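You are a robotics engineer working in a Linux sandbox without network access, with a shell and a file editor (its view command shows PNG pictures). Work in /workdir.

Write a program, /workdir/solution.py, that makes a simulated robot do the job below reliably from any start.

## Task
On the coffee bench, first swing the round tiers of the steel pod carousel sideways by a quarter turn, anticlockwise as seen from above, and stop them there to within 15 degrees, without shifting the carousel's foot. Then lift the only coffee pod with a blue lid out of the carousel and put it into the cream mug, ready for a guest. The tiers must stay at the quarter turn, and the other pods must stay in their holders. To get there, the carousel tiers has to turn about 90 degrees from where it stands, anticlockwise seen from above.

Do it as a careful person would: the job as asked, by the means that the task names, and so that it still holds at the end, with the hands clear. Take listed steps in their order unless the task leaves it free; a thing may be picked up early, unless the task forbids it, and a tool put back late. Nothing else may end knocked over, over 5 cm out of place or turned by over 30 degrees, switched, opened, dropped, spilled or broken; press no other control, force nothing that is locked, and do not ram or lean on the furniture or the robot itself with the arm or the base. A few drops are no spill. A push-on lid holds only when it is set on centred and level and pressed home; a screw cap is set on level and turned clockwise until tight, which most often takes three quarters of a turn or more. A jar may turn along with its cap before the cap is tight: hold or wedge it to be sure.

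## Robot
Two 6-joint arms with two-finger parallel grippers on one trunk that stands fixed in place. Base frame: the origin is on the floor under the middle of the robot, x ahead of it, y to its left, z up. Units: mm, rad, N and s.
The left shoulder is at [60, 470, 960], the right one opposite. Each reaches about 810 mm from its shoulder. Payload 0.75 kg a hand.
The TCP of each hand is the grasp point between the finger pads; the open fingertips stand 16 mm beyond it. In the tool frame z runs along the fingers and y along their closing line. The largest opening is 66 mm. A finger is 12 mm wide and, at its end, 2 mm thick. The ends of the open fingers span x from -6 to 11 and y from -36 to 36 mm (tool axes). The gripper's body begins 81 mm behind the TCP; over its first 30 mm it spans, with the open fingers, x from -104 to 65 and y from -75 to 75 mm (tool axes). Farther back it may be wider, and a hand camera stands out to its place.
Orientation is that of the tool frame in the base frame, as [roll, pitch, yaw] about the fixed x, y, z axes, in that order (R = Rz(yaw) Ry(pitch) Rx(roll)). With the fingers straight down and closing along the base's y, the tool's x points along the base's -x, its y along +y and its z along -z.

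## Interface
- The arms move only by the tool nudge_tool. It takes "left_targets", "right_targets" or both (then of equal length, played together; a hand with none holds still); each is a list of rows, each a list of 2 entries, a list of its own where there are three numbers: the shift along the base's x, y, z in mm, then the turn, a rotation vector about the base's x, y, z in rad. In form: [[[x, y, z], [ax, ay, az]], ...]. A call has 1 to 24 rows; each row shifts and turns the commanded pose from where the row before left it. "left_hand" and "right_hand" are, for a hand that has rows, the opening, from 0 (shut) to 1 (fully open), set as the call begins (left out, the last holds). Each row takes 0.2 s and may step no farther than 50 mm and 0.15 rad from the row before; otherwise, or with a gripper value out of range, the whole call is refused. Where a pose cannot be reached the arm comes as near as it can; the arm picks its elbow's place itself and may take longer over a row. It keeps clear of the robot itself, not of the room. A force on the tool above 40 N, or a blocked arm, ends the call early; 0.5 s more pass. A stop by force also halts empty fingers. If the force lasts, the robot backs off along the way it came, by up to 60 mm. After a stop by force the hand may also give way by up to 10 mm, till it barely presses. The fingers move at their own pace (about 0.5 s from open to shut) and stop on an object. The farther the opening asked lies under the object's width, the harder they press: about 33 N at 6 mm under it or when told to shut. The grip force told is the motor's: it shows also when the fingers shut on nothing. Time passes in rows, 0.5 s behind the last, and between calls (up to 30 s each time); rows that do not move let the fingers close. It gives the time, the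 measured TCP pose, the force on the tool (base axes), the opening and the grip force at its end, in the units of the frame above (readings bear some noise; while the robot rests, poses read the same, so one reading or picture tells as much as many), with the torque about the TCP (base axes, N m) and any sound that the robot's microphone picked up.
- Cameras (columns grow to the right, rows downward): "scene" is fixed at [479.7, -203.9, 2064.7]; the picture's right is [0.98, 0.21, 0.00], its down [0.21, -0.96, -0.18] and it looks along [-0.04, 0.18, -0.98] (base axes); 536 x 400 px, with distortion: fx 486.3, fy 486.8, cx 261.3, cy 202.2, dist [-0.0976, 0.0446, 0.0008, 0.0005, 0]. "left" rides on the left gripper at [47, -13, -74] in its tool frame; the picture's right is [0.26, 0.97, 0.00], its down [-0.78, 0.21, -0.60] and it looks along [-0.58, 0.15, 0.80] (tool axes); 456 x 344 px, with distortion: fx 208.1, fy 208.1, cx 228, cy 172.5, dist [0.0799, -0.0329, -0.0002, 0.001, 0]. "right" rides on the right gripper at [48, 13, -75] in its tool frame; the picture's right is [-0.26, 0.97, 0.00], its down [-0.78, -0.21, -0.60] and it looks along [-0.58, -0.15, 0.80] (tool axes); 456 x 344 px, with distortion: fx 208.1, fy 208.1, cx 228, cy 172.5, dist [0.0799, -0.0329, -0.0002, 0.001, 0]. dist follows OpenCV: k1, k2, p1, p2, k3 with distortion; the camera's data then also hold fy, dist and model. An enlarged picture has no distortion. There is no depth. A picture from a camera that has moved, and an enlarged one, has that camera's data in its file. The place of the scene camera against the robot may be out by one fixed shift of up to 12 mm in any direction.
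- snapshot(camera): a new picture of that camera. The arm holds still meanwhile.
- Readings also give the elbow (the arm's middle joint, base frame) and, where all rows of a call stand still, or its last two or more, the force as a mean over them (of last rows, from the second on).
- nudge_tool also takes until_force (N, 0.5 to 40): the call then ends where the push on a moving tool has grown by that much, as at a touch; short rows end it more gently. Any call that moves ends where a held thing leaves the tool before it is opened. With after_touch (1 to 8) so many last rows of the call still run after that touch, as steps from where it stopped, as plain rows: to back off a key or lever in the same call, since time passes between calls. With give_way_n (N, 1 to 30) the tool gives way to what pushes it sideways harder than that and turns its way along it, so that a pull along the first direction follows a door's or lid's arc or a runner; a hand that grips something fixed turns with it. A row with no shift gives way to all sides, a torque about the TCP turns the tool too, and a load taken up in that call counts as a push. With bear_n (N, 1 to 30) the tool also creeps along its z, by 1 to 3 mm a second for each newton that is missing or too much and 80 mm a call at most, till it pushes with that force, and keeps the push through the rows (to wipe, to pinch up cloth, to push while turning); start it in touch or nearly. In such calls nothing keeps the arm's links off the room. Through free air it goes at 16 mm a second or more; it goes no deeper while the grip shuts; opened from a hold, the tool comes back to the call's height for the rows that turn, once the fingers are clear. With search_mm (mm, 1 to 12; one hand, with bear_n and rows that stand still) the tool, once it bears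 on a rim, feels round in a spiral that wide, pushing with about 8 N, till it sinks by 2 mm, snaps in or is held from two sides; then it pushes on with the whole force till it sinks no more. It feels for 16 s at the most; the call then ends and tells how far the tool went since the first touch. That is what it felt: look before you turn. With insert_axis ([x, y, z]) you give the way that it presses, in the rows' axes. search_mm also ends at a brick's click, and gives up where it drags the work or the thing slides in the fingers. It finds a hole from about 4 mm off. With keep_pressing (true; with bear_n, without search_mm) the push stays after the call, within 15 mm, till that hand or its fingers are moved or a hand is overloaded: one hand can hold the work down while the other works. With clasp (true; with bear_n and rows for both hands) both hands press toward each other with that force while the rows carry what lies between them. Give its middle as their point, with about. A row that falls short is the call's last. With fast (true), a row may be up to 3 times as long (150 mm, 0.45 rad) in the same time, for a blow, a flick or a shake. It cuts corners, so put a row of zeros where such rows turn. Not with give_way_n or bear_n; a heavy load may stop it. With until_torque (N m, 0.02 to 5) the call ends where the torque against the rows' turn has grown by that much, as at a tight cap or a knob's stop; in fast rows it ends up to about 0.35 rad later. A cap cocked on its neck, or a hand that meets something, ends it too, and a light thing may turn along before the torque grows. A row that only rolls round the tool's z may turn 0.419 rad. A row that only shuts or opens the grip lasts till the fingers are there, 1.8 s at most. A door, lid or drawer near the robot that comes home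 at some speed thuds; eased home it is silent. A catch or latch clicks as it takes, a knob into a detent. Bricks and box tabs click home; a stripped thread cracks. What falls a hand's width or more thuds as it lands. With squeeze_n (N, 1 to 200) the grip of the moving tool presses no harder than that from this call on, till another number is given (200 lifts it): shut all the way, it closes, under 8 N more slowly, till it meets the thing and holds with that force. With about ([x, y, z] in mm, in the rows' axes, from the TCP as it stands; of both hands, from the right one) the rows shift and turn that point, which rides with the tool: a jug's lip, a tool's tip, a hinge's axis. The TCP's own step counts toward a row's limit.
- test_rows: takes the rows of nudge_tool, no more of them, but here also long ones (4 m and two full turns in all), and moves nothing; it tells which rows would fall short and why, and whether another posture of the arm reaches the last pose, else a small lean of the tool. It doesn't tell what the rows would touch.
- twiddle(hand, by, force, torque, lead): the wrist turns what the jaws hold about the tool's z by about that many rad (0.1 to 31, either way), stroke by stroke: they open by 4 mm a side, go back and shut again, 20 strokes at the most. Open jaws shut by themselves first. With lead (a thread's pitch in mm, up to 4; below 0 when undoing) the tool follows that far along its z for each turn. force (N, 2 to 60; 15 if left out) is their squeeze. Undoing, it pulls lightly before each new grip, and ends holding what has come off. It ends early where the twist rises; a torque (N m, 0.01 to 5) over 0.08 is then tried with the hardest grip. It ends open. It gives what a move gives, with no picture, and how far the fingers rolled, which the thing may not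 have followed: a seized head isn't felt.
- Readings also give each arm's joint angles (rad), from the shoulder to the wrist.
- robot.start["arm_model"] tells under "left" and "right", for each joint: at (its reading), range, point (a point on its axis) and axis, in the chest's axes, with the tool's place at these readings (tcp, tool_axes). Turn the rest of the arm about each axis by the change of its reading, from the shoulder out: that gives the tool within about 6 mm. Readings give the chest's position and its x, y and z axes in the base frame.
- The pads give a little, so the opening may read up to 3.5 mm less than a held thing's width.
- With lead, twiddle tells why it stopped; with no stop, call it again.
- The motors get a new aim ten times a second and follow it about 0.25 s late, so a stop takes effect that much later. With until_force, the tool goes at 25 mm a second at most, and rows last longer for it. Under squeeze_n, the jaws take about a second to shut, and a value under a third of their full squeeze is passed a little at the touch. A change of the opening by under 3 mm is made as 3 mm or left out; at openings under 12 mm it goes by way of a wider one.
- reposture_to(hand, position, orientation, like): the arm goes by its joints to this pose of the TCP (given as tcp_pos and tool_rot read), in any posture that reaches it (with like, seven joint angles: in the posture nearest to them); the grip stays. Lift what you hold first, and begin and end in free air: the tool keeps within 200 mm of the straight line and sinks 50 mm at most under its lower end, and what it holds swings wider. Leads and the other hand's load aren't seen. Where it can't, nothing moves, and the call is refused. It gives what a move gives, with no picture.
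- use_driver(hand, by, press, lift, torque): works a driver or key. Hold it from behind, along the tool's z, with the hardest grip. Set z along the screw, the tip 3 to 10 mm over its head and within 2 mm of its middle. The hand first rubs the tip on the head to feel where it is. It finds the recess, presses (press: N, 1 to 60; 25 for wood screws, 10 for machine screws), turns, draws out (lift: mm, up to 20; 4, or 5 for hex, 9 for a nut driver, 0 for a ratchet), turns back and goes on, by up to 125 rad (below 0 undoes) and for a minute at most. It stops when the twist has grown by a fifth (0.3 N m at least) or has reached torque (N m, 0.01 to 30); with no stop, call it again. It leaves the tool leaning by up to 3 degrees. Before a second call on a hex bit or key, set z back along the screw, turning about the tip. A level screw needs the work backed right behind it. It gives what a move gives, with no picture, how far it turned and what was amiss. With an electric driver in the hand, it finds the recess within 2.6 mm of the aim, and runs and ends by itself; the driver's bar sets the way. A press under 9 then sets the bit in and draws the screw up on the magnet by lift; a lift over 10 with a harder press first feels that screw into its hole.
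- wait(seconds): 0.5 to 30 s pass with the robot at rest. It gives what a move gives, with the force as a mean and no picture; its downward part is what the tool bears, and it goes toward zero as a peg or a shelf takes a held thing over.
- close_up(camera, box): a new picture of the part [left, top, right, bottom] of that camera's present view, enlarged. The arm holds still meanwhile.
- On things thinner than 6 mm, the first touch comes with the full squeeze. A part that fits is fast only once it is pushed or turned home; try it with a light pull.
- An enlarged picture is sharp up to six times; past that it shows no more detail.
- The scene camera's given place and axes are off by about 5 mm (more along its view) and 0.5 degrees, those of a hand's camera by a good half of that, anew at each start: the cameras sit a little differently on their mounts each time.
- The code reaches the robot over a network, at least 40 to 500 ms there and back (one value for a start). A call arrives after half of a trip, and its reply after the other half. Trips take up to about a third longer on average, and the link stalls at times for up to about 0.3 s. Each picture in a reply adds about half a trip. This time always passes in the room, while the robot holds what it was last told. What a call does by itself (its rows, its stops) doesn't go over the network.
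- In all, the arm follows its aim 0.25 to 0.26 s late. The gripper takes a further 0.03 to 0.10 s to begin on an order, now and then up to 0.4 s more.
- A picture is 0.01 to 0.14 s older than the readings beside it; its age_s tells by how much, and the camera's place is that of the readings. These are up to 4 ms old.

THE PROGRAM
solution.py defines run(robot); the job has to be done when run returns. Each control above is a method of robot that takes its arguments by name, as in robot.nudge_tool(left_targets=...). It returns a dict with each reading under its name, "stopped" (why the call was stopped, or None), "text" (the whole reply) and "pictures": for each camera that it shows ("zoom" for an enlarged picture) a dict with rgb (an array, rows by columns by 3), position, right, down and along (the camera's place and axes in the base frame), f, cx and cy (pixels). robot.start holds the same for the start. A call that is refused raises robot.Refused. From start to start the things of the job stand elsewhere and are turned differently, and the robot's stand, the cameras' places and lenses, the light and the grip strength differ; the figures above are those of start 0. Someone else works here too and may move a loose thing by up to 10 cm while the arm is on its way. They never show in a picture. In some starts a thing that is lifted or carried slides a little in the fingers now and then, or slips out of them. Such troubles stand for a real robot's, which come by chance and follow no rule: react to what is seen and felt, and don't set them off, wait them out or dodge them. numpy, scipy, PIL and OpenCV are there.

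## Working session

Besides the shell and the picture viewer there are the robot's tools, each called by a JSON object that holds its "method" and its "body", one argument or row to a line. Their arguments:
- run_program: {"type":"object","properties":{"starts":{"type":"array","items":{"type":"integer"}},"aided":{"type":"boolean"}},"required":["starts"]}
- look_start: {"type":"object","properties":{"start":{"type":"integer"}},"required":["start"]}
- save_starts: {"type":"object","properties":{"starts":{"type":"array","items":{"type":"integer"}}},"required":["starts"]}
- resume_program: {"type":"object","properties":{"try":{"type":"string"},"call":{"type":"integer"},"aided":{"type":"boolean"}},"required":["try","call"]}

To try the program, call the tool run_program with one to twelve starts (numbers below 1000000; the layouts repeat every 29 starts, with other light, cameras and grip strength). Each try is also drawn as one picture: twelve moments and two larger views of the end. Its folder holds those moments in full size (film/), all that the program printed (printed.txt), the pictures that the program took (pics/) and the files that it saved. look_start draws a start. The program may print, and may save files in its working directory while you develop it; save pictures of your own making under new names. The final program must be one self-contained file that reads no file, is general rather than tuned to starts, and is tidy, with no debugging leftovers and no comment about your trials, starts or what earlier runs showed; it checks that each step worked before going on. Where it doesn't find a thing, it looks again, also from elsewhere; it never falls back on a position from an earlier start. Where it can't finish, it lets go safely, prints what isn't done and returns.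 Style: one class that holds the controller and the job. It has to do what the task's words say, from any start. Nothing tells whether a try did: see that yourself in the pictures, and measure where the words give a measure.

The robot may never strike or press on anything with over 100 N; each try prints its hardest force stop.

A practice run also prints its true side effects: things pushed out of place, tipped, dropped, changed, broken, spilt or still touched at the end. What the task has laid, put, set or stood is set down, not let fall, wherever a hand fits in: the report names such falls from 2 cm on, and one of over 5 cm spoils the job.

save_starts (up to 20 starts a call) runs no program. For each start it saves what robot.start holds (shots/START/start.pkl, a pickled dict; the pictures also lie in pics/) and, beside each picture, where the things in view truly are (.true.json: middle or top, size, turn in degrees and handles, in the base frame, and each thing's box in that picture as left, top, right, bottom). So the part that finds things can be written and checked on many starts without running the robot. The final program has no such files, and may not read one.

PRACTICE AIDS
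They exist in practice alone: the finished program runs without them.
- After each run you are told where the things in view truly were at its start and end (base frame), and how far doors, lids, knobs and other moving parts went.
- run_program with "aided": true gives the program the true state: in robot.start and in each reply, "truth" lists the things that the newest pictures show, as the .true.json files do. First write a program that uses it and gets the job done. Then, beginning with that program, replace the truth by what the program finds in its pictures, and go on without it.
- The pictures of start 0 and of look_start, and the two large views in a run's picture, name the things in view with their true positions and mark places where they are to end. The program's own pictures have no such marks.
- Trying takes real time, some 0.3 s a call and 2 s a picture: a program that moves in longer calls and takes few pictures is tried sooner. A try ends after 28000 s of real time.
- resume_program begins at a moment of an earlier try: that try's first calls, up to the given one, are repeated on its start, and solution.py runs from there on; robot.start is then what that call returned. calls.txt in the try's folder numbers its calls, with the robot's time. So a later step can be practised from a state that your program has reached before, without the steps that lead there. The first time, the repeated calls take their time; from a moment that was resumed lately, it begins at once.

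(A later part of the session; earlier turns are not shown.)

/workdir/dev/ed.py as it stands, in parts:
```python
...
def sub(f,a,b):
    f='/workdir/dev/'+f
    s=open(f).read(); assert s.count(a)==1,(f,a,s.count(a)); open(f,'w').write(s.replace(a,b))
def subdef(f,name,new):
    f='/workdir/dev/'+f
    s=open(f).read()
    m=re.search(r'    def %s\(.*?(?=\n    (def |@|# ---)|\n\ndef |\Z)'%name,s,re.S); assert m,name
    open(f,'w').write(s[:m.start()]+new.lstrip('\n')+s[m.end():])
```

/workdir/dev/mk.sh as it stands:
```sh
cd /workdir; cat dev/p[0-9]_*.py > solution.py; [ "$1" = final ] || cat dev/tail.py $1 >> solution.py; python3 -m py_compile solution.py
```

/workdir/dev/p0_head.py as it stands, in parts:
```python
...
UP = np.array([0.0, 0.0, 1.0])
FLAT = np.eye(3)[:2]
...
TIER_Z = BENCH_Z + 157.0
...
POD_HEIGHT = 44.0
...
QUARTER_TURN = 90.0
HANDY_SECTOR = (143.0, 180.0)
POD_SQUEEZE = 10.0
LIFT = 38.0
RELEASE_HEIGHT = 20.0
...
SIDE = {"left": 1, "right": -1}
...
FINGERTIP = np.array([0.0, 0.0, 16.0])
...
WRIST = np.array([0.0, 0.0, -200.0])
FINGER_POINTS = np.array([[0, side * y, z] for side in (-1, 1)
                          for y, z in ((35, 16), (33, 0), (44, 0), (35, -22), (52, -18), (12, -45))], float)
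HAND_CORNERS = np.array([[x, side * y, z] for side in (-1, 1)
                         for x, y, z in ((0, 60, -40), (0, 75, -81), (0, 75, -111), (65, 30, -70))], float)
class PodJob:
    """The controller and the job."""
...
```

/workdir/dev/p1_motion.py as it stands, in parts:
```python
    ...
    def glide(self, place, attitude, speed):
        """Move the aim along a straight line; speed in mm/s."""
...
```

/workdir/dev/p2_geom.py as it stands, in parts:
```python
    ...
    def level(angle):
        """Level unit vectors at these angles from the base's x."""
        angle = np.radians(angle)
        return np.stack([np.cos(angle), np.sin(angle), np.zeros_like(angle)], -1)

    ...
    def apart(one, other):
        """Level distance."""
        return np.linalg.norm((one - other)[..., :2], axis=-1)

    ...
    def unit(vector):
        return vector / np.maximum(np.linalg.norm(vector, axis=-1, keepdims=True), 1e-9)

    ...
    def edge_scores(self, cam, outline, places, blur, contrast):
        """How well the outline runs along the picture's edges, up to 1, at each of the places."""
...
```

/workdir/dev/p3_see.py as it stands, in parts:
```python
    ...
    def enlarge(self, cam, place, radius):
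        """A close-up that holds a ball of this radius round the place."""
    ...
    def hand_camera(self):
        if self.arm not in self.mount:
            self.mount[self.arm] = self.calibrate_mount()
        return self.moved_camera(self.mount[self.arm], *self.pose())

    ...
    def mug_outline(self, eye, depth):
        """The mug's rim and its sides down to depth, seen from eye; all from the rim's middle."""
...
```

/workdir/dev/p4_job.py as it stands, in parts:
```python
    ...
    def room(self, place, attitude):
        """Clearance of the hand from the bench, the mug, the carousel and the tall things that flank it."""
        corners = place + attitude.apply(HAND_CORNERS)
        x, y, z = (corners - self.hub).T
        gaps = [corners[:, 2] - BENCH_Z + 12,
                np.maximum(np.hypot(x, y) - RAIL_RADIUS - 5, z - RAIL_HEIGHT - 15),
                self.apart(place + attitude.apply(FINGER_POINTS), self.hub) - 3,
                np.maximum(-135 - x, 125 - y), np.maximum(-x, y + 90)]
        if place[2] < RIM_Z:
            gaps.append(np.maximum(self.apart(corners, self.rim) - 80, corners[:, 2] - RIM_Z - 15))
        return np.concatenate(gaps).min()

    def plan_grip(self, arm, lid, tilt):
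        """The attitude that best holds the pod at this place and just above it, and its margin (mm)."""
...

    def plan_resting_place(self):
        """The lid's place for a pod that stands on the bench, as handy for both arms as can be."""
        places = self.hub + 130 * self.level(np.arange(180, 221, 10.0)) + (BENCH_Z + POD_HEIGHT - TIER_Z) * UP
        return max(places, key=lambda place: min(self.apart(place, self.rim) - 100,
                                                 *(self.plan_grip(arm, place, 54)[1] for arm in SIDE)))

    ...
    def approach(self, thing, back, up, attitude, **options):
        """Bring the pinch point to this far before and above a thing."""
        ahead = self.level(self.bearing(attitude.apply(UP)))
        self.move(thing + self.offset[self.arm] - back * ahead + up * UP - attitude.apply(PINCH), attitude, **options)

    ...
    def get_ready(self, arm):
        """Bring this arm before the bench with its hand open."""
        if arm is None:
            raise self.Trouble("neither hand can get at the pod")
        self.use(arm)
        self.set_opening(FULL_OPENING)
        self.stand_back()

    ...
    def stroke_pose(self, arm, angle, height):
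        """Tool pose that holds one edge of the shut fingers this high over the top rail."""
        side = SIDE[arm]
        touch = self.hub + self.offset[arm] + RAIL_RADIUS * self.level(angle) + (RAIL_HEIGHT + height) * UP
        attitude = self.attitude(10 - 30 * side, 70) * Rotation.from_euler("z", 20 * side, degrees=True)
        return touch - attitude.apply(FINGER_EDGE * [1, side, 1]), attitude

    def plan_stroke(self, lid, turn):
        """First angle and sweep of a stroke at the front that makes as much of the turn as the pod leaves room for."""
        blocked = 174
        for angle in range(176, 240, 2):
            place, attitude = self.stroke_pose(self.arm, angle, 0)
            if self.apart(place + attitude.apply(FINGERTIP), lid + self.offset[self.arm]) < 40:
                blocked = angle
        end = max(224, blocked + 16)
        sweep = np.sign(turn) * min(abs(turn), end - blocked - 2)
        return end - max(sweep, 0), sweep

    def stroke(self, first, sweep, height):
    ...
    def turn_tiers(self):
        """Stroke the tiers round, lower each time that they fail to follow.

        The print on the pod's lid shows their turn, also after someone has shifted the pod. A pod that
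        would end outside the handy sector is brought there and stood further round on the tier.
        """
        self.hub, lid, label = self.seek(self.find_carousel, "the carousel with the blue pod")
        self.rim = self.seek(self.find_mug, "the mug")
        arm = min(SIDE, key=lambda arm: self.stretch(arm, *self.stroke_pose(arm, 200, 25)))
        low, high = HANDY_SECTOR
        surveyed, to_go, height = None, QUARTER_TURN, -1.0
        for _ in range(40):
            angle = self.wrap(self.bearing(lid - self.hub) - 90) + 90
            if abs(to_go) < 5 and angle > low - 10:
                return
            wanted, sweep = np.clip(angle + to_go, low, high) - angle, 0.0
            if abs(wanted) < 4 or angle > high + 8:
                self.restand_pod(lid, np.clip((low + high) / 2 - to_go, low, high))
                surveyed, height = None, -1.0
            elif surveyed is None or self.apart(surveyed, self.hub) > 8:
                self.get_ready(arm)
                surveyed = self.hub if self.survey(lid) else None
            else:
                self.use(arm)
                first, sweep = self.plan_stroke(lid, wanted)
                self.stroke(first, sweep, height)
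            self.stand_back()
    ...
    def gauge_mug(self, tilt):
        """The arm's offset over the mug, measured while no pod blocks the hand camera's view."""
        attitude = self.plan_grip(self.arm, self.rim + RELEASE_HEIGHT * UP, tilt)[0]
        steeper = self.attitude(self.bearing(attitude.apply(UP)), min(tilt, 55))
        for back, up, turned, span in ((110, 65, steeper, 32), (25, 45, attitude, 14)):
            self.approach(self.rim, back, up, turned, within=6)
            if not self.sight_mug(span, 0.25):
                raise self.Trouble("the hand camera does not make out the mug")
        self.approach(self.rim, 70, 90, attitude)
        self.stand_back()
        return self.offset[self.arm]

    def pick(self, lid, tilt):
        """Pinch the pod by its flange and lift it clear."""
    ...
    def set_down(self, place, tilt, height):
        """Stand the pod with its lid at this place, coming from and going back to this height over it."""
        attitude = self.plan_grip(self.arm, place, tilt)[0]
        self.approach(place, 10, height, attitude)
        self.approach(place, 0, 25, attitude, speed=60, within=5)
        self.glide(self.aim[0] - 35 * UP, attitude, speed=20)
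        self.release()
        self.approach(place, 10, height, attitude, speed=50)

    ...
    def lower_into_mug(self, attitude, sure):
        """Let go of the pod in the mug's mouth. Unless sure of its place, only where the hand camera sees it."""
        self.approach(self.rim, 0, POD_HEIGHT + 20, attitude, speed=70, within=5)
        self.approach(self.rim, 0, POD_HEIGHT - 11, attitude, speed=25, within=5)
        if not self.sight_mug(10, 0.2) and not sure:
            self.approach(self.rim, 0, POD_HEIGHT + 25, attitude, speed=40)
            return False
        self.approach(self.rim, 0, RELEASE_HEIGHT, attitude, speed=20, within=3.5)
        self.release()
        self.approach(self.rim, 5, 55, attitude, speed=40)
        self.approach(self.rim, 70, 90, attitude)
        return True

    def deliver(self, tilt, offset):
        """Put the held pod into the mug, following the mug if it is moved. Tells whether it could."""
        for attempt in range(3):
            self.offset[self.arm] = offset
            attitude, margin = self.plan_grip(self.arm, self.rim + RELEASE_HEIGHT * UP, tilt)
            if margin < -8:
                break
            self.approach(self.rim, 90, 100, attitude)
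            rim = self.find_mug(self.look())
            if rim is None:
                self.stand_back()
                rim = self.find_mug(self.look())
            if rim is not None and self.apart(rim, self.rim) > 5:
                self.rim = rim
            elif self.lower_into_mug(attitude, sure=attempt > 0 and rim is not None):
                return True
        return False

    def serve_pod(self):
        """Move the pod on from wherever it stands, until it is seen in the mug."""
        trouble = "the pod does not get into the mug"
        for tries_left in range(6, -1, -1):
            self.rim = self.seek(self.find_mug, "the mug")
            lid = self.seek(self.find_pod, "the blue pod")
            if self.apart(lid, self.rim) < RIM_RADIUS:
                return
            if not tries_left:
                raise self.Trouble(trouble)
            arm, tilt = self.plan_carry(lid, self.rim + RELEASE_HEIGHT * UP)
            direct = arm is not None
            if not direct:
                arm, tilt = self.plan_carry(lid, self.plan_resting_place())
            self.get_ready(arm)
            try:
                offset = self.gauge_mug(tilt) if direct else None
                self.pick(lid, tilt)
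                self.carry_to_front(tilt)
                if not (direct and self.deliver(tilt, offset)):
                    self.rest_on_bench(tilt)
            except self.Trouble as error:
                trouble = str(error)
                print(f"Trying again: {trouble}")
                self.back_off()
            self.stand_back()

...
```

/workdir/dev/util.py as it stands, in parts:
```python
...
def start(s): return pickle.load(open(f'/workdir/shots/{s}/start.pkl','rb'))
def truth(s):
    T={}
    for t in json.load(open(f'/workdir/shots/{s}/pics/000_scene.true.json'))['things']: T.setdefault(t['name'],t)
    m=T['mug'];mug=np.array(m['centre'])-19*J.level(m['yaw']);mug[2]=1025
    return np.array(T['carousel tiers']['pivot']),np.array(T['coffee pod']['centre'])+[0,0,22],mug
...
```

```bash
cd /workdir && cat dev/p2_geom.py dev/p3_see.py
```

```text
    # ------------------------------------------------------------------ picture geometry

    @staticmethod
    def lens(cam):
        matrix = np.array([[cam["f"], 0, cam["cx"]], [0, cam.get("fy", cam["f"]), cam["cy"]], [0, 0, 1.0]])
        axes = np.array([cam["right"], cam["down"], cam["along"]], float)
        return matrix, np.array(cam.get("dist", np.zeros(5)), float), axes

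    def project(self, cam, points):
        matrix, (k1, k2, p1, p2, k3), axes = self.lens(cam)
        local = (np.asarray(points, float) - cam["position"]) @ axes.T
        depth = np.maximum(local[..., 2], 1.0)
        x, y = local[..., 0] / depth, local[..., 1] / depth
        r2 = np.minimum(x * x + y * y, 2.5)
        gain = 1 + r2 * (k1 + r2 * (k2 + r2 * k3))
        u = x * gain + 2 * p1 * x * y + p2 * (r2 + 2 * x * x)
        v = y * gain + p1 * (r2 + 2 * y * y) + 2 * p2 * x * y
        return np.stack([u * matrix[0, 0] + matrix[0, 2], v * matrix[1, 1] + matrix[1, 2]], -1)

    def rays(self, cam, pixels):
        matrix, dist, axes = self.lens(cam)
        flat = cv2.undistortPoints(np.asarray(pixels, float).reshape(-1, 1, 2), matrix, dist)[:, 0]
        return np.c_[flat, np.ones(len(flat))] @ axes

    def on_plane(self, cam, pixels, z):
        rays = self.rays(cam, pixels)
        return cam["position"] + rays * ((z - cam["position"][2]) / rays[:, 2:])

    @staticmethod
    def sample(image, pixels):
        """Image values at a 2D array of pixels; NaN outside the picture."""
        return cv2.remap(image, pixels.astype(np.float32), None, cv2.INTER_LINEAR,
                         borderMode=cv2.BORDER_CONSTANT, borderValue=[np.nan] * 4)

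    @staticmethod
    def level(angle):
        """Level unit vectors at these angles from the base's x."""
        angle = np.radians(angle)
        return np.stack([np.cos(angle), np.sin(angle), np.zeros_like(angle)], -1)

    @staticmethod
    def bearing(vector):
        return np.degrees(np.arctan2(vector[1], vector[0]))

    @staticmethod
    def wrap(angle):
        return (angle + 180) % 360 - 180

    @staticmethod
    def apart(one, other):
        """Level distance."""
        return np.linalg.norm((one - other)[..., :2], axis=-1)

    @staticmethod
    def unit(vector):
        return vector / np.maximum(np.linalg.norm(vector, axis=-1, keepdims=True), 1e-9)

    def ring(self, radius, z, brighter, count=48):
        """Outline of a level circle: per sample its place, tangent and brighter side (0: either)."""
        angles = np.arange(count) * 360.0 / count
        out = self.level(angles)
        return np.stack([radius * out + z * UP, self.level(angles + 90), brighter * out], 1)

    def line(self, start, end, brighter, count=16):
        start, end = np.array(start, float), np.array(end, float)
        return np.array([[start + (end - start) * t, self.unit(end - start), brighter]
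                         for t in (np.arange(count) + 0.5) / count])

    def edge_scores(self, cam, outline, places, blur, contrast):
        """How well the outline runs along the picture's edges, up to 1, at each of the places."""
        image = cv2.GaussianBlur(cam["rgb"].astype(np.float32), (0, 0), blur)
        slopes = [2.5 * blur * slope for slope in np.gradient(image, axis=(1, 0))]
        scores = []
        for some in np.array_split(places, len(places) // 2000 + 1):
            points = some[:, None] + outline[:, 0]
            pixels = self.project(cam, points)
            along = self.unit(self.project(cam, points + 0.1 * outline[:, 1]) - pixels)
            across = along[..., ::-1] * [1, -1]
            side = np.sign(((self.project(cam, points + 0.1 * outline[:, 2]) - pixels) * across).sum(2))
            du, dv = (self.sample(slope, pixels) for slope in slopes)
            step, stray = (du * way[..., :1] + dv * way[..., 1:] for way in (across, along))
            size, stray = (np.sqrt((change ** 2).mean(2)) for change in (step, stray))
            fit = np.where(side != 0, side * step.mean(2), size - stray) / (size + 2 * stray + contrast)
            scores.append(np.nan_to_num(fit).mean(1))
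        return np.concatenate(scores)

    def match(self, cam, outline, place, span, step, axes=None, contrast=20.0, slack=0.0):
        """Shift an outline, coarse to fine, onto the picture's edges, within slack. Gives its place and score."""
        view = place - cam["position"]
        if axes is None:
            side = self.unit(np.cross(view, cam["down"]))
            axes = [side, self.unit(np.cross(view, side)), self.unit(view)]
        scale = cam["f"] / (view @ cam["along"])
        best = place[None]
        while True:
            ticks = np.meshgrid(*[np.arange(-span, span + step / 2, step)] * len(axes))
            places = (best[:, None] + np.stack(ticks, -1).reshape(-1, len(axes)) @ axes).reshape(-1, 3)
            places = np.unique(places.round(3), axis=0)
            scores = self.edge_scores(cam, outline, places, max(scale * max(step / 2, slack), 1.0), contrast)
            best = places[np.argsort(-scores)[:20]]
            if step < 0.3:
                return best[0], scores.max()
            span, step = step, step / 2

    # ------------------------------------------------------------------ cameras

    def look(self, name="scene"):
        return {**self.robot.snapshot(camera=name)["pictures"][name], "name": name}

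    def enlarge(self, cam, place, radius):
        """A close-up that holds a ball of this radius round the place."""
        size = np.array(cam["rgb"].shape[1::-1], float)
        reach = radius * cam["f"] / ((place - cam["position"]) @ cam["along"])
        half = size / 2 * np.clip(2 * reach / size[1], 1 / 6, 0.95)
        middle = np.clip(self.project(cam, place), half, size - half)
        box = [int(round(edge)) for edge in np.r_[middle - half, middle + half]]
        near = self.robot.close_up(camera=cam["name"], box=box)["pictures"]["zoom"]
        return {**near, **{key: cam[key] for key in ("name", "position", "right", "down", "along")}}

    @staticmethod
    def moved_camera(cam, shift, turn):
        moved = {key: turn.apply(cam[key]) for key in ("position", "right", "down", "along")}
        return {**cam, **moved, "position": moved["position"] + shift}

    def calibrate_mount(self):
        """The hand camera in the tool frame, placed by where it sees the open fingers."""
        back = Rotation.from_euler("xyz", self.read("tool_rot")).inv()
        cam = self.moved_camera(self.look(self.arm), -back.apply(self.read("tcp_pos")), back)
        half = FULL_OPENING / 2
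        outline = np.vstack([edge for s in (-1, 1) for edge in (
            self.line([8.2, s * (half + 2.9), 0], [13.6, s * (half + 18.2), -30], [1, 0, 0]),
            self.line([-1.5, s * half, 0], [-17.7, s * (half + 4.5), -45], [0, -s, 0]),
            self.line([8.2, s * half, 0], [-1.5, s * half, 0], [0, -s, 0], 8))])
        tips, score = self.match(self.enlarge(cam, np.zeros(3), 45), outline, FINGERTIP, 12, 2, contrast=60)
        return {**cam, "position": cam["position"] + FINGERTIP - tips} if score > 0.22 else cam

    def hand_camera(self):
        if self.arm not in self.mount:
            self.mount[self.arm] = self.calibrate_mount()
        return self.moved_camera(self.mount[self.arm], *self.pose())

    def hand_view(self):
        """A whole picture from the hand, for finding things by their known heights."""
        cam = self.hand_camera()
        return {**cam, "position": cam["position"] - self.offset[self.arm] * UP, "rgb": self.look(self.arm)["rgb"]}

    # ------------------------------------------------------------------ finding things from above

    @staticmethod
    def blue_patches(cam, gap):
        """A picture's blueness, and the convex outlines of its blue patches with gaps (px) bridged."""
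        rgb = cv2.GaussianBlur(cam["rgb"].astype(np.float32), (0, 0), 0.8)
        blue = rgb[..., 2] - rgb[..., 0]
        patches = []
        for saturation in (0.3, 0.42, 0.22):
            mask = (blue > saturation * np.maximum(rgb[..., 2], 100)).astype(np.uint8)
            mask = cv2.morphologyEx(mask, cv2.MORPH_CLOSE, np.ones((2 * int(gap / 2) + 1,) * 2))
            contours = cv2.findContours(mask, cv2.RETR_LIST, cv2.CHAIN_APPROX_NONE)[0]
            patches += [cv2.convexHull(contour) for contour in contours if cv2.contourArea(contour, True) < -12]
        return blue, patches

    def find_label(self, cam, z):
        """Middle of the round blue label if one lies level at this height, else None."""
        best, least = None, 0.45
        for patch in self.blue_patches(cam, 4 + 8 * cam["f"] / (cam["position"][2] - z))[1]:
            hull = self.on_plane(cam, patch, z)[:, :2].astype(np.float32)
            middle, radius = cv2.minEnclosingCircle(hull)
            misfit = abs(radius / LABEL_RADIUS - 1) + 1 - cv2.contourArea(hull) / (np.pi * radius ** 2)
            if misfit < least - 0.05:
                best, least = np.r_[middle, z], misfit
        return best

    def label_print(self, cam, lid):
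        """The label as from straight above, two pixels to the mm."""
        xs, ys = np.meshgrid(*[np.arange(-40, 41) / 2] * 2)
        pixels = self.project(cam, lid + np.stack([xs, ys, 0 * xs], -1))
        red = np.nan_to_num(self.sample(cam["rgb"][..., 0].astype(np.float32), pixels))
        return cv2.GaussianBlur(red, (0, 0), 1)

    @staticmethod
    def print_turn(before, after):
        """How far a label's print has turned between two views of it, and how alike they are then (up to 1)."""
        disc = cv2.circle(np.zeros((65, 65), np.float32), (32, 32), 32, 1, -1)
        options = []
        for angle in range(-85, 86):
            turned = cv2.warpAffine(before, cv2.getRotationMatrix2D((40, 40), -angle, 1), before.shape)[8:-8, 8:-8]
            options.append((cv2.matchTemplate(after, turned, cv2.TM_CCOEFF_NORMED, mask=disc).max(), angle))
        return max(options)[::-1]

    def find_carousel(self, cam):
        """Middles of the top tier and of the blue lid on it, and the lid's print; or None."""
        lid = self.find_label(cam, TIER_Z + POD_HEIGHT)
        if lid is None:
            return None
        hub = self.match(cam, self.ring(TIER_RADIUS, RAIL_HEIGHT / 2, -1), lid - POD_HEIGHT * UP, 64, 8, FLAT)[0]
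        near = self.enlarge(cam, hub, 125)
        outline = np.vstack([self.ring(RAIL_RADIUS + wire, RAIL_HEIGHT, 0) for wire in (-1.3, 1.3)]
                            + [self.ring(TIER_RADIUS, 0, -1, 96)])
        hub, score = self.match(near, outline, hub, 12, 1, FLAT)
        lid = self.find_label(near, lid[2])
        if lid is None or score < 0.2 or self.apart(hub, lid) > TIER_RADIUS:
            return None
        return hub, lid, self.label_print(near, lid)

    def mug_outline(self, eye, depth):
        """The mug's rim and its sides down to depth, seen from eye; all from the rim's middle."""
        middle, along, outward = self.ring(RIM_RADIUS, -RIM_ROUNDING, 1).transpose(1, 0, 2)
        out = RIM_ROUNDING * self.unit(np.cross(along, eye - middle))
        wall = RIM_RADIUS + RIM_ROUNDING
        edges = [np.stack([middle - out, along, out], 1),
                 np.stack([middle + out, along, 0 * out], 1)[outward @ eye < wall]]
        if np.hypot(*eye[:2]) > 0.2 * eye[2]:
            flank = np.degrees(np.arccos(min(wall / np.hypot(*eye[:2]), 1)))
            for side in wall * self.level(self.bearing(eye) + np.array([-flank, flank])):
                edges.append(self.line(side - 3 * UP, side - depth * UP, np.zeros(3)))
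        return np.vstack(edges)

    def is_pale(self, cam, points):
        colour = np.nansum(self.sample(cam["rgb"].astype(np.float32), self.project(cam, points[None]))[0], axis=0)
        return colour.min() > 0.5 * colour.max()

    def find_mug(self, cam):
        """Middle of the cream mug's rim, or None."""
        xs, ys = np.meshgrid(np.arange(250, 800, 4.0), np.arange(-450, 450, 4.0))
        places = np.c_[xs.ravel(), ys.ravel(), np.full(xs.size, RIM_Z)]
        band = np.vstack([self.ring(RIM_RADIUS - 3, 0, 1, 24), self.ring(RIM_RADIUS + 2, 0, -1, 24)])
        scores = self.edge_scores(cam, band, places, 0.6, 20)
        for _ in range(3):
            place = places[scores.argmax()]
            near = self.enlarge(cam, place, 80)
            rim, score = self.match(near, self.mug_outline(cam["position"] - place, 80), place, 8, 1, FLAT)
            if score > 0.33 and self.is_pale(near, rim + self.ring(RIM_RADIUS, 0, 0)[:, 0]):
                return rim
            scores[np.linalg.norm(places - place, axis=1) < 20] = -1
        return None

    def find_pod(self, cam):
        """Middle of the pod's lid, be it on the top tier, on the bench or in the mug; or None."""
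        lid = self.find_label(cam, TIER_Z + POD_HEIGHT)
        if lid is None or self.apart(lid, self.hub) > TIER_RADIUS:
            lid = self.find_label(cam, BENCH_Z + POD_HEIGHT)
        if lid is not None:
            return self.find_label(self.enlarge(cam, lid, 80), lid[2])
        near = self.enlarge(cam, self.rim, 80)
        for patch in self.blue_patches(near, 5)[1]:
            if self.apart(self.on_plane(near, patch, RIM_Z).mean(0), self.rim) < RIM_RADIUS:
                return self.rim - POD_HEIGHT * UP
        return None

    def look_out(self, arm, tilt):
        """A picture of the bench from this arm's raised hand, levelled by the lid if that is in view."""
        self.use(arm)
        self.set_opening(FULL_OPENING)
        attitude = self.attitude(-30 * SIDE[arm], tilt)
        self.move(self.shoulder(arm) + [165, -270 * SIDE[arm], 478] - attitude.apply(WRIST), attitude, speed=150)
        offset = self.offset[arm]
        lid = self.find_label(self.hand_view(), TIER_Z + POD_HEIGHT)
        if lid is not None and self.sight_lid(lid, 100):
            self.offset[arm][:2] = offset[:2]
        return self.hand_view()

    def views(self):
        """Pictures of the bench: from above, again with the hands out of the way, then from each hand."""
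        yield self.look()
        if not self.holding:
            self.use(None)
            yield self.look()
            yield from (self.look_out(arm, tilt) for arm in SIDE for tilt in (42, 12))

    def seek(self, finder, what):
        for cam in self.views():
            found = finder(cam)
            if found is not None:
                return found
        raise self.Trouble(f"{what} is not to be seen")

    # ------------------------------------------------------------------ measuring things from the hand

    def fit_label(self, cam, blue, patch):
        """Middle and facing direction of a round label that has this outline, and the misfit (px)."""
        inside = cv2.fillConvexPoly(np.zeros(blue.shape, np.uint8), patch, 1)
        around = cv2.dilate(inside, np.ones((7, 7)))
        edge = (np.percentile(blue[inside > 0], 70) + np.percentile(blue[around > inside], 20)) / 2
        hull = cv2.convexHull(cv2.findNonZero(around * (blue >= edge)))
        border = cv2.findContours(cv2.fillConvexPoly(0 * inside, hull, 1), cv2.RETR_EXTERNAL,
                                  cv2.CHAIN_APPROX_NONE)[0][0][:, 0]
        rays = [self.rays(cam, border + step) for step in ([0, 0], [0.1, 0], [0, 0.1])]

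        def misfit(x):
            normal, to_middle = np.r_[x[3:], 1], x[:3] - cam["position"]
            radii = [np.linalg.norm(r * ((to_middle @ normal) / (r @ normal))[:, None] - to_middle, axis=1)
                     for r in rays]
            return 0.1 * (radii[0] - LABEL_RADIUS) / (np.hypot(radii[1] - radii[0], radii[2] - radii[0]) + 1e-9)

        first = cam["position"] + rays[0].mean(0) * LABEL_RADIUS * cam["f"] / cv2.minEnclosingCircle(patch)[1]
        fit = least_squares(misfit, np.r_[first, 0, 0], loss="soft_l1", x_scale=[1, 1, 1, 0.01, 0.01], max_nfev=60)
        return fit.x[:3], self.unit(np.r_[fit.x[3:], 1]), np.abs(fit.fun).mean()

    def sight_lid(self, lid, span=50):
        """Measure the lid from the hand and learn the arm's offset and lean. Tells whether it was seen."""
        guess = lid + self.offset[self.arm]
        cam = self.enlarge(self.hand_camera(), guess, 60)
        scale = cam["f"] / np.linalg.norm(guess - cam["position"])
        blue, patches = self.blue_patches(cam, scale)
        for patch in patches:
            if not 0.6 < cv2.minEnclosingCircle(patch)[1] / (LABEL_RADIUS * scale) < 2:
                continue
            seen, facing, misfit = self.fit_label(cam, blue, patch)
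            righting, at = Rotation.from_rotvec(np.cross(facing, UP)), self.pose()[0]
            seen = at + righting.apply(seen - at)
            if misfit < 0.5 and facing[2] > 0.97 and np.linalg.norm(seen - guess) < span:
                self.lean[self.arm] = righting * self.lean[self.arm]
                self.offset[self.arm] = seen - lid
                return True
        return False

    def sight_mug(self, span, clarity):
        """Measure the mug's rim from the hand and learn the arm's offset. Tells whether it was seen."""
        seen = self.rim + self.offset[self.arm]
        cam = self.enlarge(self.hand_camera(), seen, 50 + span)
        for reach, step in ((span, span / 8), (3, 1)):
            outline = self.mug_outline(cam["position"] - seen, 40)
            seen, score = self.match(cam, outline, seen, reach, step, contrast=10, slack=0.8)
        if score > clarity:
            self.offset[self.arm] = seen - self.rim
        return score > clarity
```

```bash
cd /workdir && cat dev/tail.py dev/x_turn.py dev/ed.py dev/sum.sh; cat dev/util.py; cat /tmp/b.py; ls runs | tail -20
```

```text
import pickle, traceback
np.set_printoptions(precision=1, suppress=True, linewidth=250)
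LOG = open('log.txt', 'w')
def fmt(x):
    if isinstance(x, dict): return 'cam' if 'rgb' in x else '{' + ' '.join(f'{k}:{fmt(v)}' for k, v in x.items()) + '}'
    if isinstance(x, Rotation):
        z = x.apply([0, 0, 1.]); y = x.apply([0, 1., 0])
        return 'h%.0f/t%.0f/r%.0f' % (np.degrees(np.arctan2(-y[0], y[1])), np.degrees(np.arccos(-z[2])), np.degrees(np.arcsin(y[2])))
    if isinstance(x, np.ndarray) and x.ndim == 1 and len(x) < 8: return '[' + ' '.join(('%.3f' if np.abs(x).max() <= 1.001 else '%.1f') % v for v in x) + ']'
    if isinstance(x, np.ndarray) and x.ndim: return 'arr'
    if isinstance(x, (tuple, list)): return '(' + ' '.join(fmt(v) for v in x) + ')'
    if isinstance(x, (float, np.floating, np.ndarray)): return '%.2f' % x
    return str(x)
def note(*a): print(*[fmt(x) for x in a], file=LOG, flush=True)
class Spy:
    def __init__(s, r): s._r = r; s.start = r.start; s.Refused = r.Refused; s.n = 0; s.T = {}; s.see(r.start)
    def see(s, r):
        for t in r.get('truth', []):
            n = t['name']
            if n in ('carousel tiers', 'pod carousel', 'mug') or (n == 'coffee pod' and abs(t['centre'][2] - 977) > 2):
                v = (t['centre'], t.get('now', t.get('tilt')))
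                if n == 'mug': v = (np.round(np.array(t['centre']) - 19 * PodJob.level(t['yaw'])).tolist(), t['tilt'])
                if s.T.get(n) != v: s.T[n] = v; note('      TRUE', n, str(v))
    def __getattr__(s, k):
        def f(**a):
            r = getattr(s._r, k)(**a); s.n += 1
            if k == 'nudge_tool':
                h = 'left' if 'left_targets' in a else 'right'; j = s.job
                extra = [l for l in r['text'].split('\n') if not l.startswith(('left_', 'right_', 'time', 'chest', 'left joints', 'right joints'))]
                note(f'  #{s.n} t{r["time"]:.0f}', h[0], len(a[h + '_targets']), np.array(r[h + '_tcp_pos']), 'e', r[h + '_tcp_pos'] - j.aim[0] + 1e-3, j.aim[1], 's%.0f' % j.stretch(h, *j.pose()), 'F%.0f' % np.linalg.norm(r[h + '_wrist_force']), 'w%.1f/%.0f' % (r[h + '_grip_width'], r[h + '_gripper_force']), r['stopped'] or '', *extra)
            s.see(r)
            return r
        return f
STEPS = ('restand_pod', 'look_out', 'stroke', 'gauge_mug', 'pick', 'deliver', 'set_down', 'back_off', 'release', 'use')
def wrap(name):
    f = getattr(PodJob, name)
    def g(self, *a, **k):
        old = self.offset[self.arm]
        if name in STEPS: note('STEP', name, *a)
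        r = f(self, *a, **k)
        if name == 'match': self.last = r
        if name in ('find_mug', 'find_carousel'): note(f'#{self.robot.n}', name, '->', r, getattr(self, 'last', [0, 0])[1]); return r
        if name in ('enlarge', 'look'):
            pickle.dump(dict(cam=r, args=a[1:], pose=self.pose(), T=dict(self.robot.T), arm=self.arm, width=self.read('grip_width'), by=[x.name for x in traceback.extract_stack()[-9:] if x.name != 'g']), open(f'{self.robot.n:03d}_{name}_{r["name"]}.pkl', 'wb'))
        elif name == 'sight_lid': note(f'#{self.robot.n}', name, '->', r, 'offset', self.offset[self.arm], 'lean', np.degrees(self.lean[self.arm].as_rotvec()))
        elif name == 'sight_mug':
            T = self.robot.T; at, att = self.pose()
            true = np.array(T['mug'][0]) + [0, 0, 48] - T['coffee pod'][0] - [0, 0, 22] + at + att.apply(PINCH) - self.rim if T and self.holding else old
            note(f'#{self.robot.n}', name, '->', r, self.last[1], 'change', self.last[0] - self.rim - old + 1e-3, *(['err', self.last[0] - self.rim - true] if T and self.holding else []))
        elif name not in STEPS and name != 'match': note(f'#{self.robot.n}', name, '->', r)
        return r
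    setattr(PodJob, name, g)
for n in list(vars(PodJob)):
    if n.startswith(('find_', 'sight_', 'fit_', 'calibrate', 'plan_carry', 'enlarge', 'look', 'measure', 'match', 'check')) or n in STEPS: wrap(n)
PodJob.note = staticmethod(note)
def run(robot):
    spy = Spy(robot); spy.job = job = PodJob(spy)
    try: job.work()
    except Exception:
        note(traceback.format_exc()); raise
_tt = PodJob.turn_tiers
def tt(self):
    global QUARTER_TURN
    c = tuple(self.robot.T['carousel tiers'][0][:2])
    QUARTER_TURN = {(570, 115): 90., (620, 15): 50., (520, 115): 20., (570, 65): 150., (620, 65): 140.}[c]
    print('goal', QUARTER_TURN); _tt(self)
PodJob.turn_tiers = tt
import re
def sub(f,a,b):
    f='/workdir/dev/'+f
    s=open(f).read(); assert s.count(a)==1,(f,a,s.count(a)); open(f,'w').write(s.replace(a,b))
def subdef(f,name,new):
    f='/workdir/dev/'+f
    s=open(f).read()
    m=re.search(r'    def %s\(.*?(?=\n    (def |@|# ---)|\n\ndef |\Z)'%name,s,re.S); assert m,name
    open(f,'w').write(s[:m.start()]+new.lstrip('\n')+s[m.end():])
# usage: sum.sh run pattern
for d in $(ls -d /workdir/runs/$1_start* | sort -V); do echo "== ${d##*/}"; grep -E "$2" $d/log.txt | sed 's/ *TRUE carousel tiers.*\], /T /; s/ 1087.0//; s/ 1131.0//; s/ *TRUE coffee pod/ P/; s/ *TRUE//' | cut -c1-${3:-140}; done
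import json,pickle,glob,numpy as np,cv2
np.set_printoptions(precision=2,suppress=True,linewidth=200)
def build():
    return ''.join(open(f).read() for f in sorted(glob.glob('/workdir/dev/p[0-9]_*.py')))
G={};exec(build(),G);globals().update({k:v for k,v in G.items() if not k.startswith('__')})
J=PodJob.__new__(PodJob)
def load(f):
    f=f.replace('.png','')
    c={k:(np.array(v) if isinstance(v,list) else v) for k,v in json.load(open(f+'.json')).items()};c['rgb']=cv2.imread(f+'.png')[:,:,::-1].copy();return c
def start(s): return pickle.load(open(f'/workdir/shots/{s}/start.pkl','rb'))
def truth(s):
    T={}
    for t in json.load(open(f'/workdir/shots/{s}/pics/000_scene.true.json'))['things']: T.setdefault(t['name'],t)
    m=T['mug'];mug=np.array(m['centre'])-19*J.level(m['yaw']);mug[2]=1025
    return np.array(T['carousel tiers']['pivot']),np.array(T['coffee pod']['centre'])+[0,0,22],mug
def draw(c,P,im=None,col=(0,0,255),sc=1):
    if im is None: im=cv2.resize(c['rgb'][:,:,::-1],None,fx=sc,fy=sc,interpolation=cv2.INTER_CUBIC)
    for u in J.project(c,P): cv2.circle(im,(int(round((u[0]+.5)*sc-.5)),int(round((u[1]+.5)*sc-.5))),1,col,-1)
    return im
def tile(ims,n,out='/workdir/pics/t.png'):
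    H=max(i.shape[0] for i in ims);W=max(i.shape[1] for i in ims)
    o=np.zeros(((len(ims)+n-1)//n*H,n*W,3),np.uint8)
    for k,i in enumerate(ims):o[k//n*H:k//n*H+i.shape[0],k%n*W:k%n*W+i.shape[1]]=i
    cv2.imwrite(out,o)
def pk(run,by,kind='enlarge'):
    out=[]
    for f in sorted(glob.glob(f'/workdir/runs/{run}/[0-9]*_{kind}_*.pkl')):
        d=pickle.load(open(f,'rb'));d['f']=f[14:]
        if by in d['by']: out.append(d)
    return out
def bgr(c): return c['rgb'][:,:,::-1].copy()
def text(im,t): cv2.putText(im,t,(3,14),0,0.45,(0,255,255),1);return im
import sys;sys.path.insert(0,'dev')
from util import *
from multiprocessing import Pool
cv2.setNumThreads(1)
def fit(d,span,depth,rolls,guess=None,slack=.8):
    cam=d['cam'];guess=d['args'][0] if guess is None else guess
    view=J.unit(guess-cam['position']);side=J.unit(np.cross(view,UP));axes=np.array([side,np.cross(side,view),depth*view])
    out=[]
    for r in rolls:
        R=Rotation.from_rotvec(np.radians(r)*view).as_matrix();seen=guess
        for reach,step in ((span,span/8),(2,1)):
            seen,score=J.match(cam,J.mug_outline(cam['position']-seen,40)@R.T,seen,reach,step,axes,10,slack)
        out.append((score,r,seen))
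    return max(out,key=lambda x:x[0])
def job(run):
    L=[d for d in pk(run,'sight_mug') if 'calibrate_mount' not in d['by']]
    H=[d for d in L if d['width']<52]
    if not H: return ''
    E=[d for d in L if d['width']>52][-2:]
    h=H[0];T=h['T'];at,att=h['pose'];tl=np.degrees(np.arccos(-att.apply(UP)[2]))
    if tl<63 and run[9:]!='1612': return ''
    true=np.array(T['mug'][0])+[0,0,48]-T['coffee pod'][0]-[0,0,22]+at+att.apply(PINCH)
    hd=J.bearing(att.apply(UP));A=np.array([J.level(hd),J.level(hd+90),UP])
    out=f'{run[:3]}/{run[9:]:5s} t{tl:.0f}'
    RR=(-3,-1.5,0,1.5,3)
    for d,span,depth,rolls in ((E[0],32,1,[0]),(E[1],14,.35,[0]),(E[1],14,1,RR),(E[1],14,.35,RR),(h,8,.5,RR)):
        sc,r,s=fit(d,span,depth,rolls,s if d is h else None)
        out+=' |%4.0f%3.0f%3.0f %.2f %4.1f'%(*(A@(s-true)),sc,r)
    return out+'\n'
runs=[f.split('/')[-1] for r in ('012','014','015','016') for f in sorted(glob.glob(f'/workdir/runs/{r}_*'))]
with Pool(2) as p: print(''.join(p.map(job,runs)))
014_start11
014_start12
014_start15
015_start149
015_start1612
015_start237
015_start2599
015_start30
015_start384
015_start4176
015_start60
015_start617
015_start6776
015_start90
015_start999
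016_start30
016_start31
016_start34
016_start58
016_start6776
```

```bash
cd /workdir && ls shots; cat > /tmp/e1.py <<'EOF'
import sys;sys.path.insert(0,'dev')
from ed import *
sub('p0_head.py','HANDY_SECTOR = (143.0, 180.0)\n','STAND_RADIUS = 52.0\n')
sub('p0_head.py','''FINGER_POINTS = np.array([[0, side * y, z] for side in (-1, 1)
                          for y, z in ((35, 16), (33, 0), (44, 0), (35, -22), (52, -18), (12, -45))], float)
''','''OPEN_FINGERS = np.array([[0, side * y, z] for side in (-1, 1)
                         for y, z in ((35, 16), (33, 0), (44, 0), (35, -22), (52, -18), (12, -45))], float)
SHUT_FINGERS = np.array([[0, side * y, z] for side in (-1, 1)
                         for y, z in ((3, 16), (10, 1), (18, -14), (23, -27), (27, -40), (42, -60))], float)
''')
sub('p4_job.py','attitude.apply(FINGER_POINTS)','attitude.apply(OPEN_FINGERS)')
subdef('p4_job.py','plan_stroke','''
    def plan_stroke(self, lid, turn):
        """First angle and sweep of a stroke at the front that makes as much of the turn as the pod leaves room for."""
        free, end = 176, 224
        for angle in range(free, end - 11, 2):
            place, attitude = self.stroke_pose(self.arm, angle, 0)
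            if self.apart(place + attitude.apply(SHUT_FINGERS), lid + self.offset[self.arm]).min() < 29:
                free = angle + 2
        sweep = np.sign(turn) * min(abs(turn), end - free)
        return end - max(sweep, 0), sweep
''')
subdef('p4_job.py','restand_pod','''
    def on_tier(self, radius, angle):
        """The lid's place for a pod that stands on the top tier."""
        return self.hub + radius * self.level(angle) + POD_HEIGHT * UP

    def handy_sector(self, arm, radius):
        """The angles on the tier between which a hand gets at the pod and this arm's stroke still clears it."""
        places = {angle: self.on_tier(radius, angle - 4) for angle in range(123, 143, 4)}
        low = next((angle for angle, place in places.items() if self.plan_carry(place)[0]), 143)
        return low, 162 - 10 * SIDE[arm]

    def restand_pod(self, lid, angle):
        """Stand the pod at this angle on the top tier."""
        place = self.on_tier(STAND_RADIUS, angle)
        arm, tilt = self.plan_carry(lid, place)
        self.get_ready(arm)
        self.pick(lid, tilt)
        self.set_down(place, tilt, LIFT)
''')
sub('p4_job.py','''        low, high = HANDY_SECTOR
''','')
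sub('p4_job.py','''            if abs(to_go) < 5 and angle > low - 10:
''','''            low, high = self.handy_sector(arm, self.apart(lid, self.hub))
            if abs(to_go) < 5 and angle > low - 4:
''')
sub('p4_job.py','''angle > high + 8:
                self.restand_pod(lid, np.clip((low + high) / 2 - to_go, low, high))
''','''angle > high + 6:
                self.restand_pod(lid, np.clip(146 - to_go, *self.handy_sector(arm, STAND_RADIUS)))
''')
subdef('p4_job.py','plan_carry','''
    def plan_carry(self, *places):
        """The arm and tilt with which to hold the pod at each of these places, if any. Steep is better."""
        options = []
        for arm in SIDE:
            for tilt in range(50, 83, 4):
                margin = min(self.plan_grip(arm, place, tilt)[1] for place in places)
                if margin > 0:
                    options.append((min(margin, 20) - 0.4 * tilt - max(tilt - 70, 0), arm, tilt))
        return max(options)[1:] if options else (None, None)
''')
sub('p4_job.py','self.glide(self.aim[0] - 35 * UP, attitude, speed=20)','self.glide(self.aim[0] - (25 + height / 10) * UP, attitude, speed=20)')
EOF
python3 /tmp/e1.py
cat > /tmp/pl.py <<'EOF'
import sys;sys.path.insert(0,'dev')
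from util import *
import time
class R: pass
for s in range(20):
    r=R();r.start=start(s);j=PodJob(r)
    hub,lid,mug=truth(s);hub[2]=1087;j.hub=hub;j.rim=mug
    lid=j.on_tier(55,147);m=mug+20*UP
    t=time.time();arm,tilt=j.plan_carry(lid,m);t=time.time()-t
    rest=j.plan_resting_place()
    a2,t2=j.plan_carry(lid,rest);a3,t3=j.plan_carry(rest,m)
    f=lambda a,p,t:'%3.0f'%j.plan_grip(a,p,t)[1] if a else '  -'
    print(s,hub[:2],(mug-hub)[:2].round(),arm,tilt,f(arm,lid,tilt),f(arm,m,tilt),'|',a2,t2,f(a2,lid,t2),f(a2,rest,t2),'|',a3,t3,f(a3,rest,t3),f(a3,m,t3),j.handy_sector('left',55),'%.1f'%t)
EOF
python3 /tmp/pl.py
```

```text
0
1
10
11
12
13
14
15
16
17
18
19
2
3
4
5
6
7
8
9
0 [620.  15.] [-111. -153.] left 74   3   1 | left 74   3   1 | right 62  18  27 (135, 152) 0.1
1 [570. 115.] [-116. -132.] left 50  15  25 | left 50  15  19 | left 50  19  25 (123, 152) 0.1
2 [570.  65.] [ -88. -160.] left 62  14  13 | left 62  14  19 | right 54  18  26 (123, 152) 0.1
3 [620. 115.] [-109. -170.] left 58  13  21 | left 58  13  26 | left 58  26  21 (123, 152) 0.1
4 [520. 115.] [-122. -216.] left 50  15  23 | left 50  15  27 | right 50  21  27 (123, 152) 0.1
5 [520. 115.] [-129. -211.] left 50  15  25 | left 50  15  27 | left 50  27  25 (123, 152) 0.1
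6 [570.  65.] [-125. -156.] left 62  14  25 | left 62  14  19 | left 54  26  20 (123, 152) 0.1
7 [620.  65.] [-111. -162.] left 70  11  22 | left 66   8  13 | right 62  12  26 (123, 152) 0.1
8 [520. 115.] [-144. -241.] left 50  15  13 | left 50  15  27 | right 50  25  27 (123, 152) 0.1
9 [570.  65.] [-110. -185.] left 62  14  14 | left 62  14  19 | right 54  23  27 (123, 152) 0.1
10 [520. 115.] [ -98. -189.] left 50  15  25 | left 50  15  27 | left 50  27  25 (123, 152) 0.1
11 [570. 115.] [-137. -174.] left 50  15  25 | left 50  15  27 | left 50  27  25 (123, 152) 0.1
12 [570.  65.] [-121. -151.] left 62  14  25 | left 62  14  19 | left 54  24  21 (123, 152) 0.1
13 [520.  15.] [-121. -144.] left 62  11  25 | left 62  11  19 | left 58  22  19 (123, 152) 0.1
14 [570.  65.] [-115. -144.] left 62  14  25 | left 62  14  19 | left 54  22  20 (123, 152) 0.1
15 [520. 115.] [-153. -207.] left 50  15  25 | left 50  15  27 | left 50  27  25 (123, 152) 0.1
16 [570.  65.] [-130. -141.] left 62  14  26 | left 62  14  19 | left 50  19  20 (123, 152) 0.1
17 [570. 115.] [-150. -224.] left 54  15  19 | left 50  15  27 | right 50  17  27 (123, 152) 0.1
18 [520.  65.] [ -88. -166.] left 58  14  18 | left 54  15  27 | right 50  25  26 (123, 152) 0.1
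19 [620.  65.] [-125. -201.] left 74   8  10 | left 66   8  13 | right 54  19  26 (123, 152) 0.1
```

```bash
cd /workdir && cat > /tmp/e2.py <<'EOF'
import sys;sys.path.insert(0,'dev')
from ed import *
sub('p4_job.py','''            arm, tilt = self.plan_carry(lid, self.rim + RELEASE_HEIGHT * UP)
            direct = arm is not None
            if not direct:
                arm, tilt = self.plan_carry(lid, self.plan_resting_place())
            self.get_ready(arm)
''','''            arm, tilt, direct = self.plan_delivery(lid)
            self.get_ready(arm)
''')
sub('p4_job.py','''    def plan_resting_place(self):''','''    def plan_delivery(self, lid):
        """Arm and tilt for taking the pod, and whether it goes straight to the mug rather than by way of the bench."""
        mouth = self.rim + RELEASE_HEIGHT * UP
        arm, tilt = self.plan_carry(lid, mouth)
        if arm and (lid[2] < TIER_Z or tilt <= 70 and self.plan_grip(arm, mouth, tilt)[1] > 10):
            return arm, tilt, True
        return *self.plan_carry(lid), False

    def plan_resting_place(self):''')
sub('p4_job.py','if margin < -8:','if margin < 0:')
subdef('p2_geom.py','match','''
    def sight_axes(self, cam, place, depth=1.0):
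        """Two directions across the line of sight to the place, and one along it that is scaled by depth."""
        view = self.unit(place - cam["position"])
        side = self.unit(np.cross(view, cam["down"]))
        return np.array([side, np.cross(view, side), depth * view])

    def match(self, cam, outline, place, span, step, axes=FLAT, contrast=20.0, slack=0.0):
        """Shift an outline, coarse to fine, onto the picture's edges, within slack. Gives its place and score."""
        scale = cam["f"] / ((place - cam["position"]) @ cam["along"])
        best = place[None]
        while True:
            ticks = np.meshgrid(*[np.arange(-span, span + step / 2, step)] * len(axes))
            places = (best[:, None] + np.stack(ticks, -1).reshape(-1, len(axes)) @ axes).reshape(-1, 3)
            places = np.unique(places.round(3), axis=0)
            scores = self.edge_scores(cam, outline, places, max(scale * max(step / 2, slack), 1.0), contrast)
            best = places[np.argsort(-scores)[:20]]
            if step < 0.3:
                return best[0], scores.max()
            span, step = step, step / 2
''')
sub('p3_see.py','''        tips, score = self.match(self.enlarge(cam, np.zeros(3), 45), outline, FINGERTIP, 12, 2, contrast=60)
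''','''        near = self.enlarge(cam, np.zeros(3), 45)
        tips, score = self.match(near, outline, FINGERTIP, 12, 2, self.sight_axes(near, FINGERTIP), contrast=60)
''')
sub('p3_see.py','64, 8, FLAT)','64, 8)')
sub('p3_see.py','12, 1, FLAT)','12, 1)')
sub('p3_see.py','8, 1, FLAT)','8, 1)')
subdef('p3_see.py','sight_mug','''
    def sight_mug(self, span, depth, clarity):
        """Measure the mug's rim from the hand and learn the arm's offset. Tells whether it was seen.

        The rim is sought within span across the line of sight, and within depth along it.
        """
        seen = self.rim + self.offset[self.arm]
        cam = self.enlarge(self.hand_camera(), seen, 50 + span)
        axes = self.sight_axes(cam, seen, depth / span)
        for reach, step in ((span, span / 8), (2, 1)):
            outline = self.mug_outline(cam["position"] - seen, 40)
            seen, score = self.match(cam, outline, seen, reach, step, axes, contrast=10, slack=0.8)
        if score > clarity:
            self.offset[self.arm] = seen - self.rim
        return score > clarity
''')
sub('p4_job.py','''        for back, up, turned, span in ((110, 65, steeper, 32), (25, 45, attitude, 14)):
            self.approach(self.rim, back, up, turned, within=6)
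            if not self.sight_mug(span, 0.25):''','''        for back, up, turned, span, depth in ((110, 65, steeper, 32, 32), (25, 45, attitude, 14, 5)):
            self.approach(self.rim, back, up, turned, within=6)
            if not self.sight_mug(span, depth, 0.25):''')
sub('p4_job.py','self.sight_mug(10, 0.2)','self.sight_mug(8, 4, 0.2)')
EOF
python3 /tmp/e2.py; tail -5 dev/p2_geom.py; tail -3 dev/p3_see.py; sh dev/mk.sh dev/x_turn.py; python3 --version
```

```text
            scores = self.edge_scores(cam, outline, places, max(scale * max(step / 2, slack), 1.0), contrast)
            best = places[np.argsort(-scores)[:20]]
            if step < 0.3:
                return best[0], scores.max()
            span, step = step, step / 2
        if score > clarity:
            self.offset[self.arm] = seen - self.rim
        return score > clarity
Python 3.13.15
```

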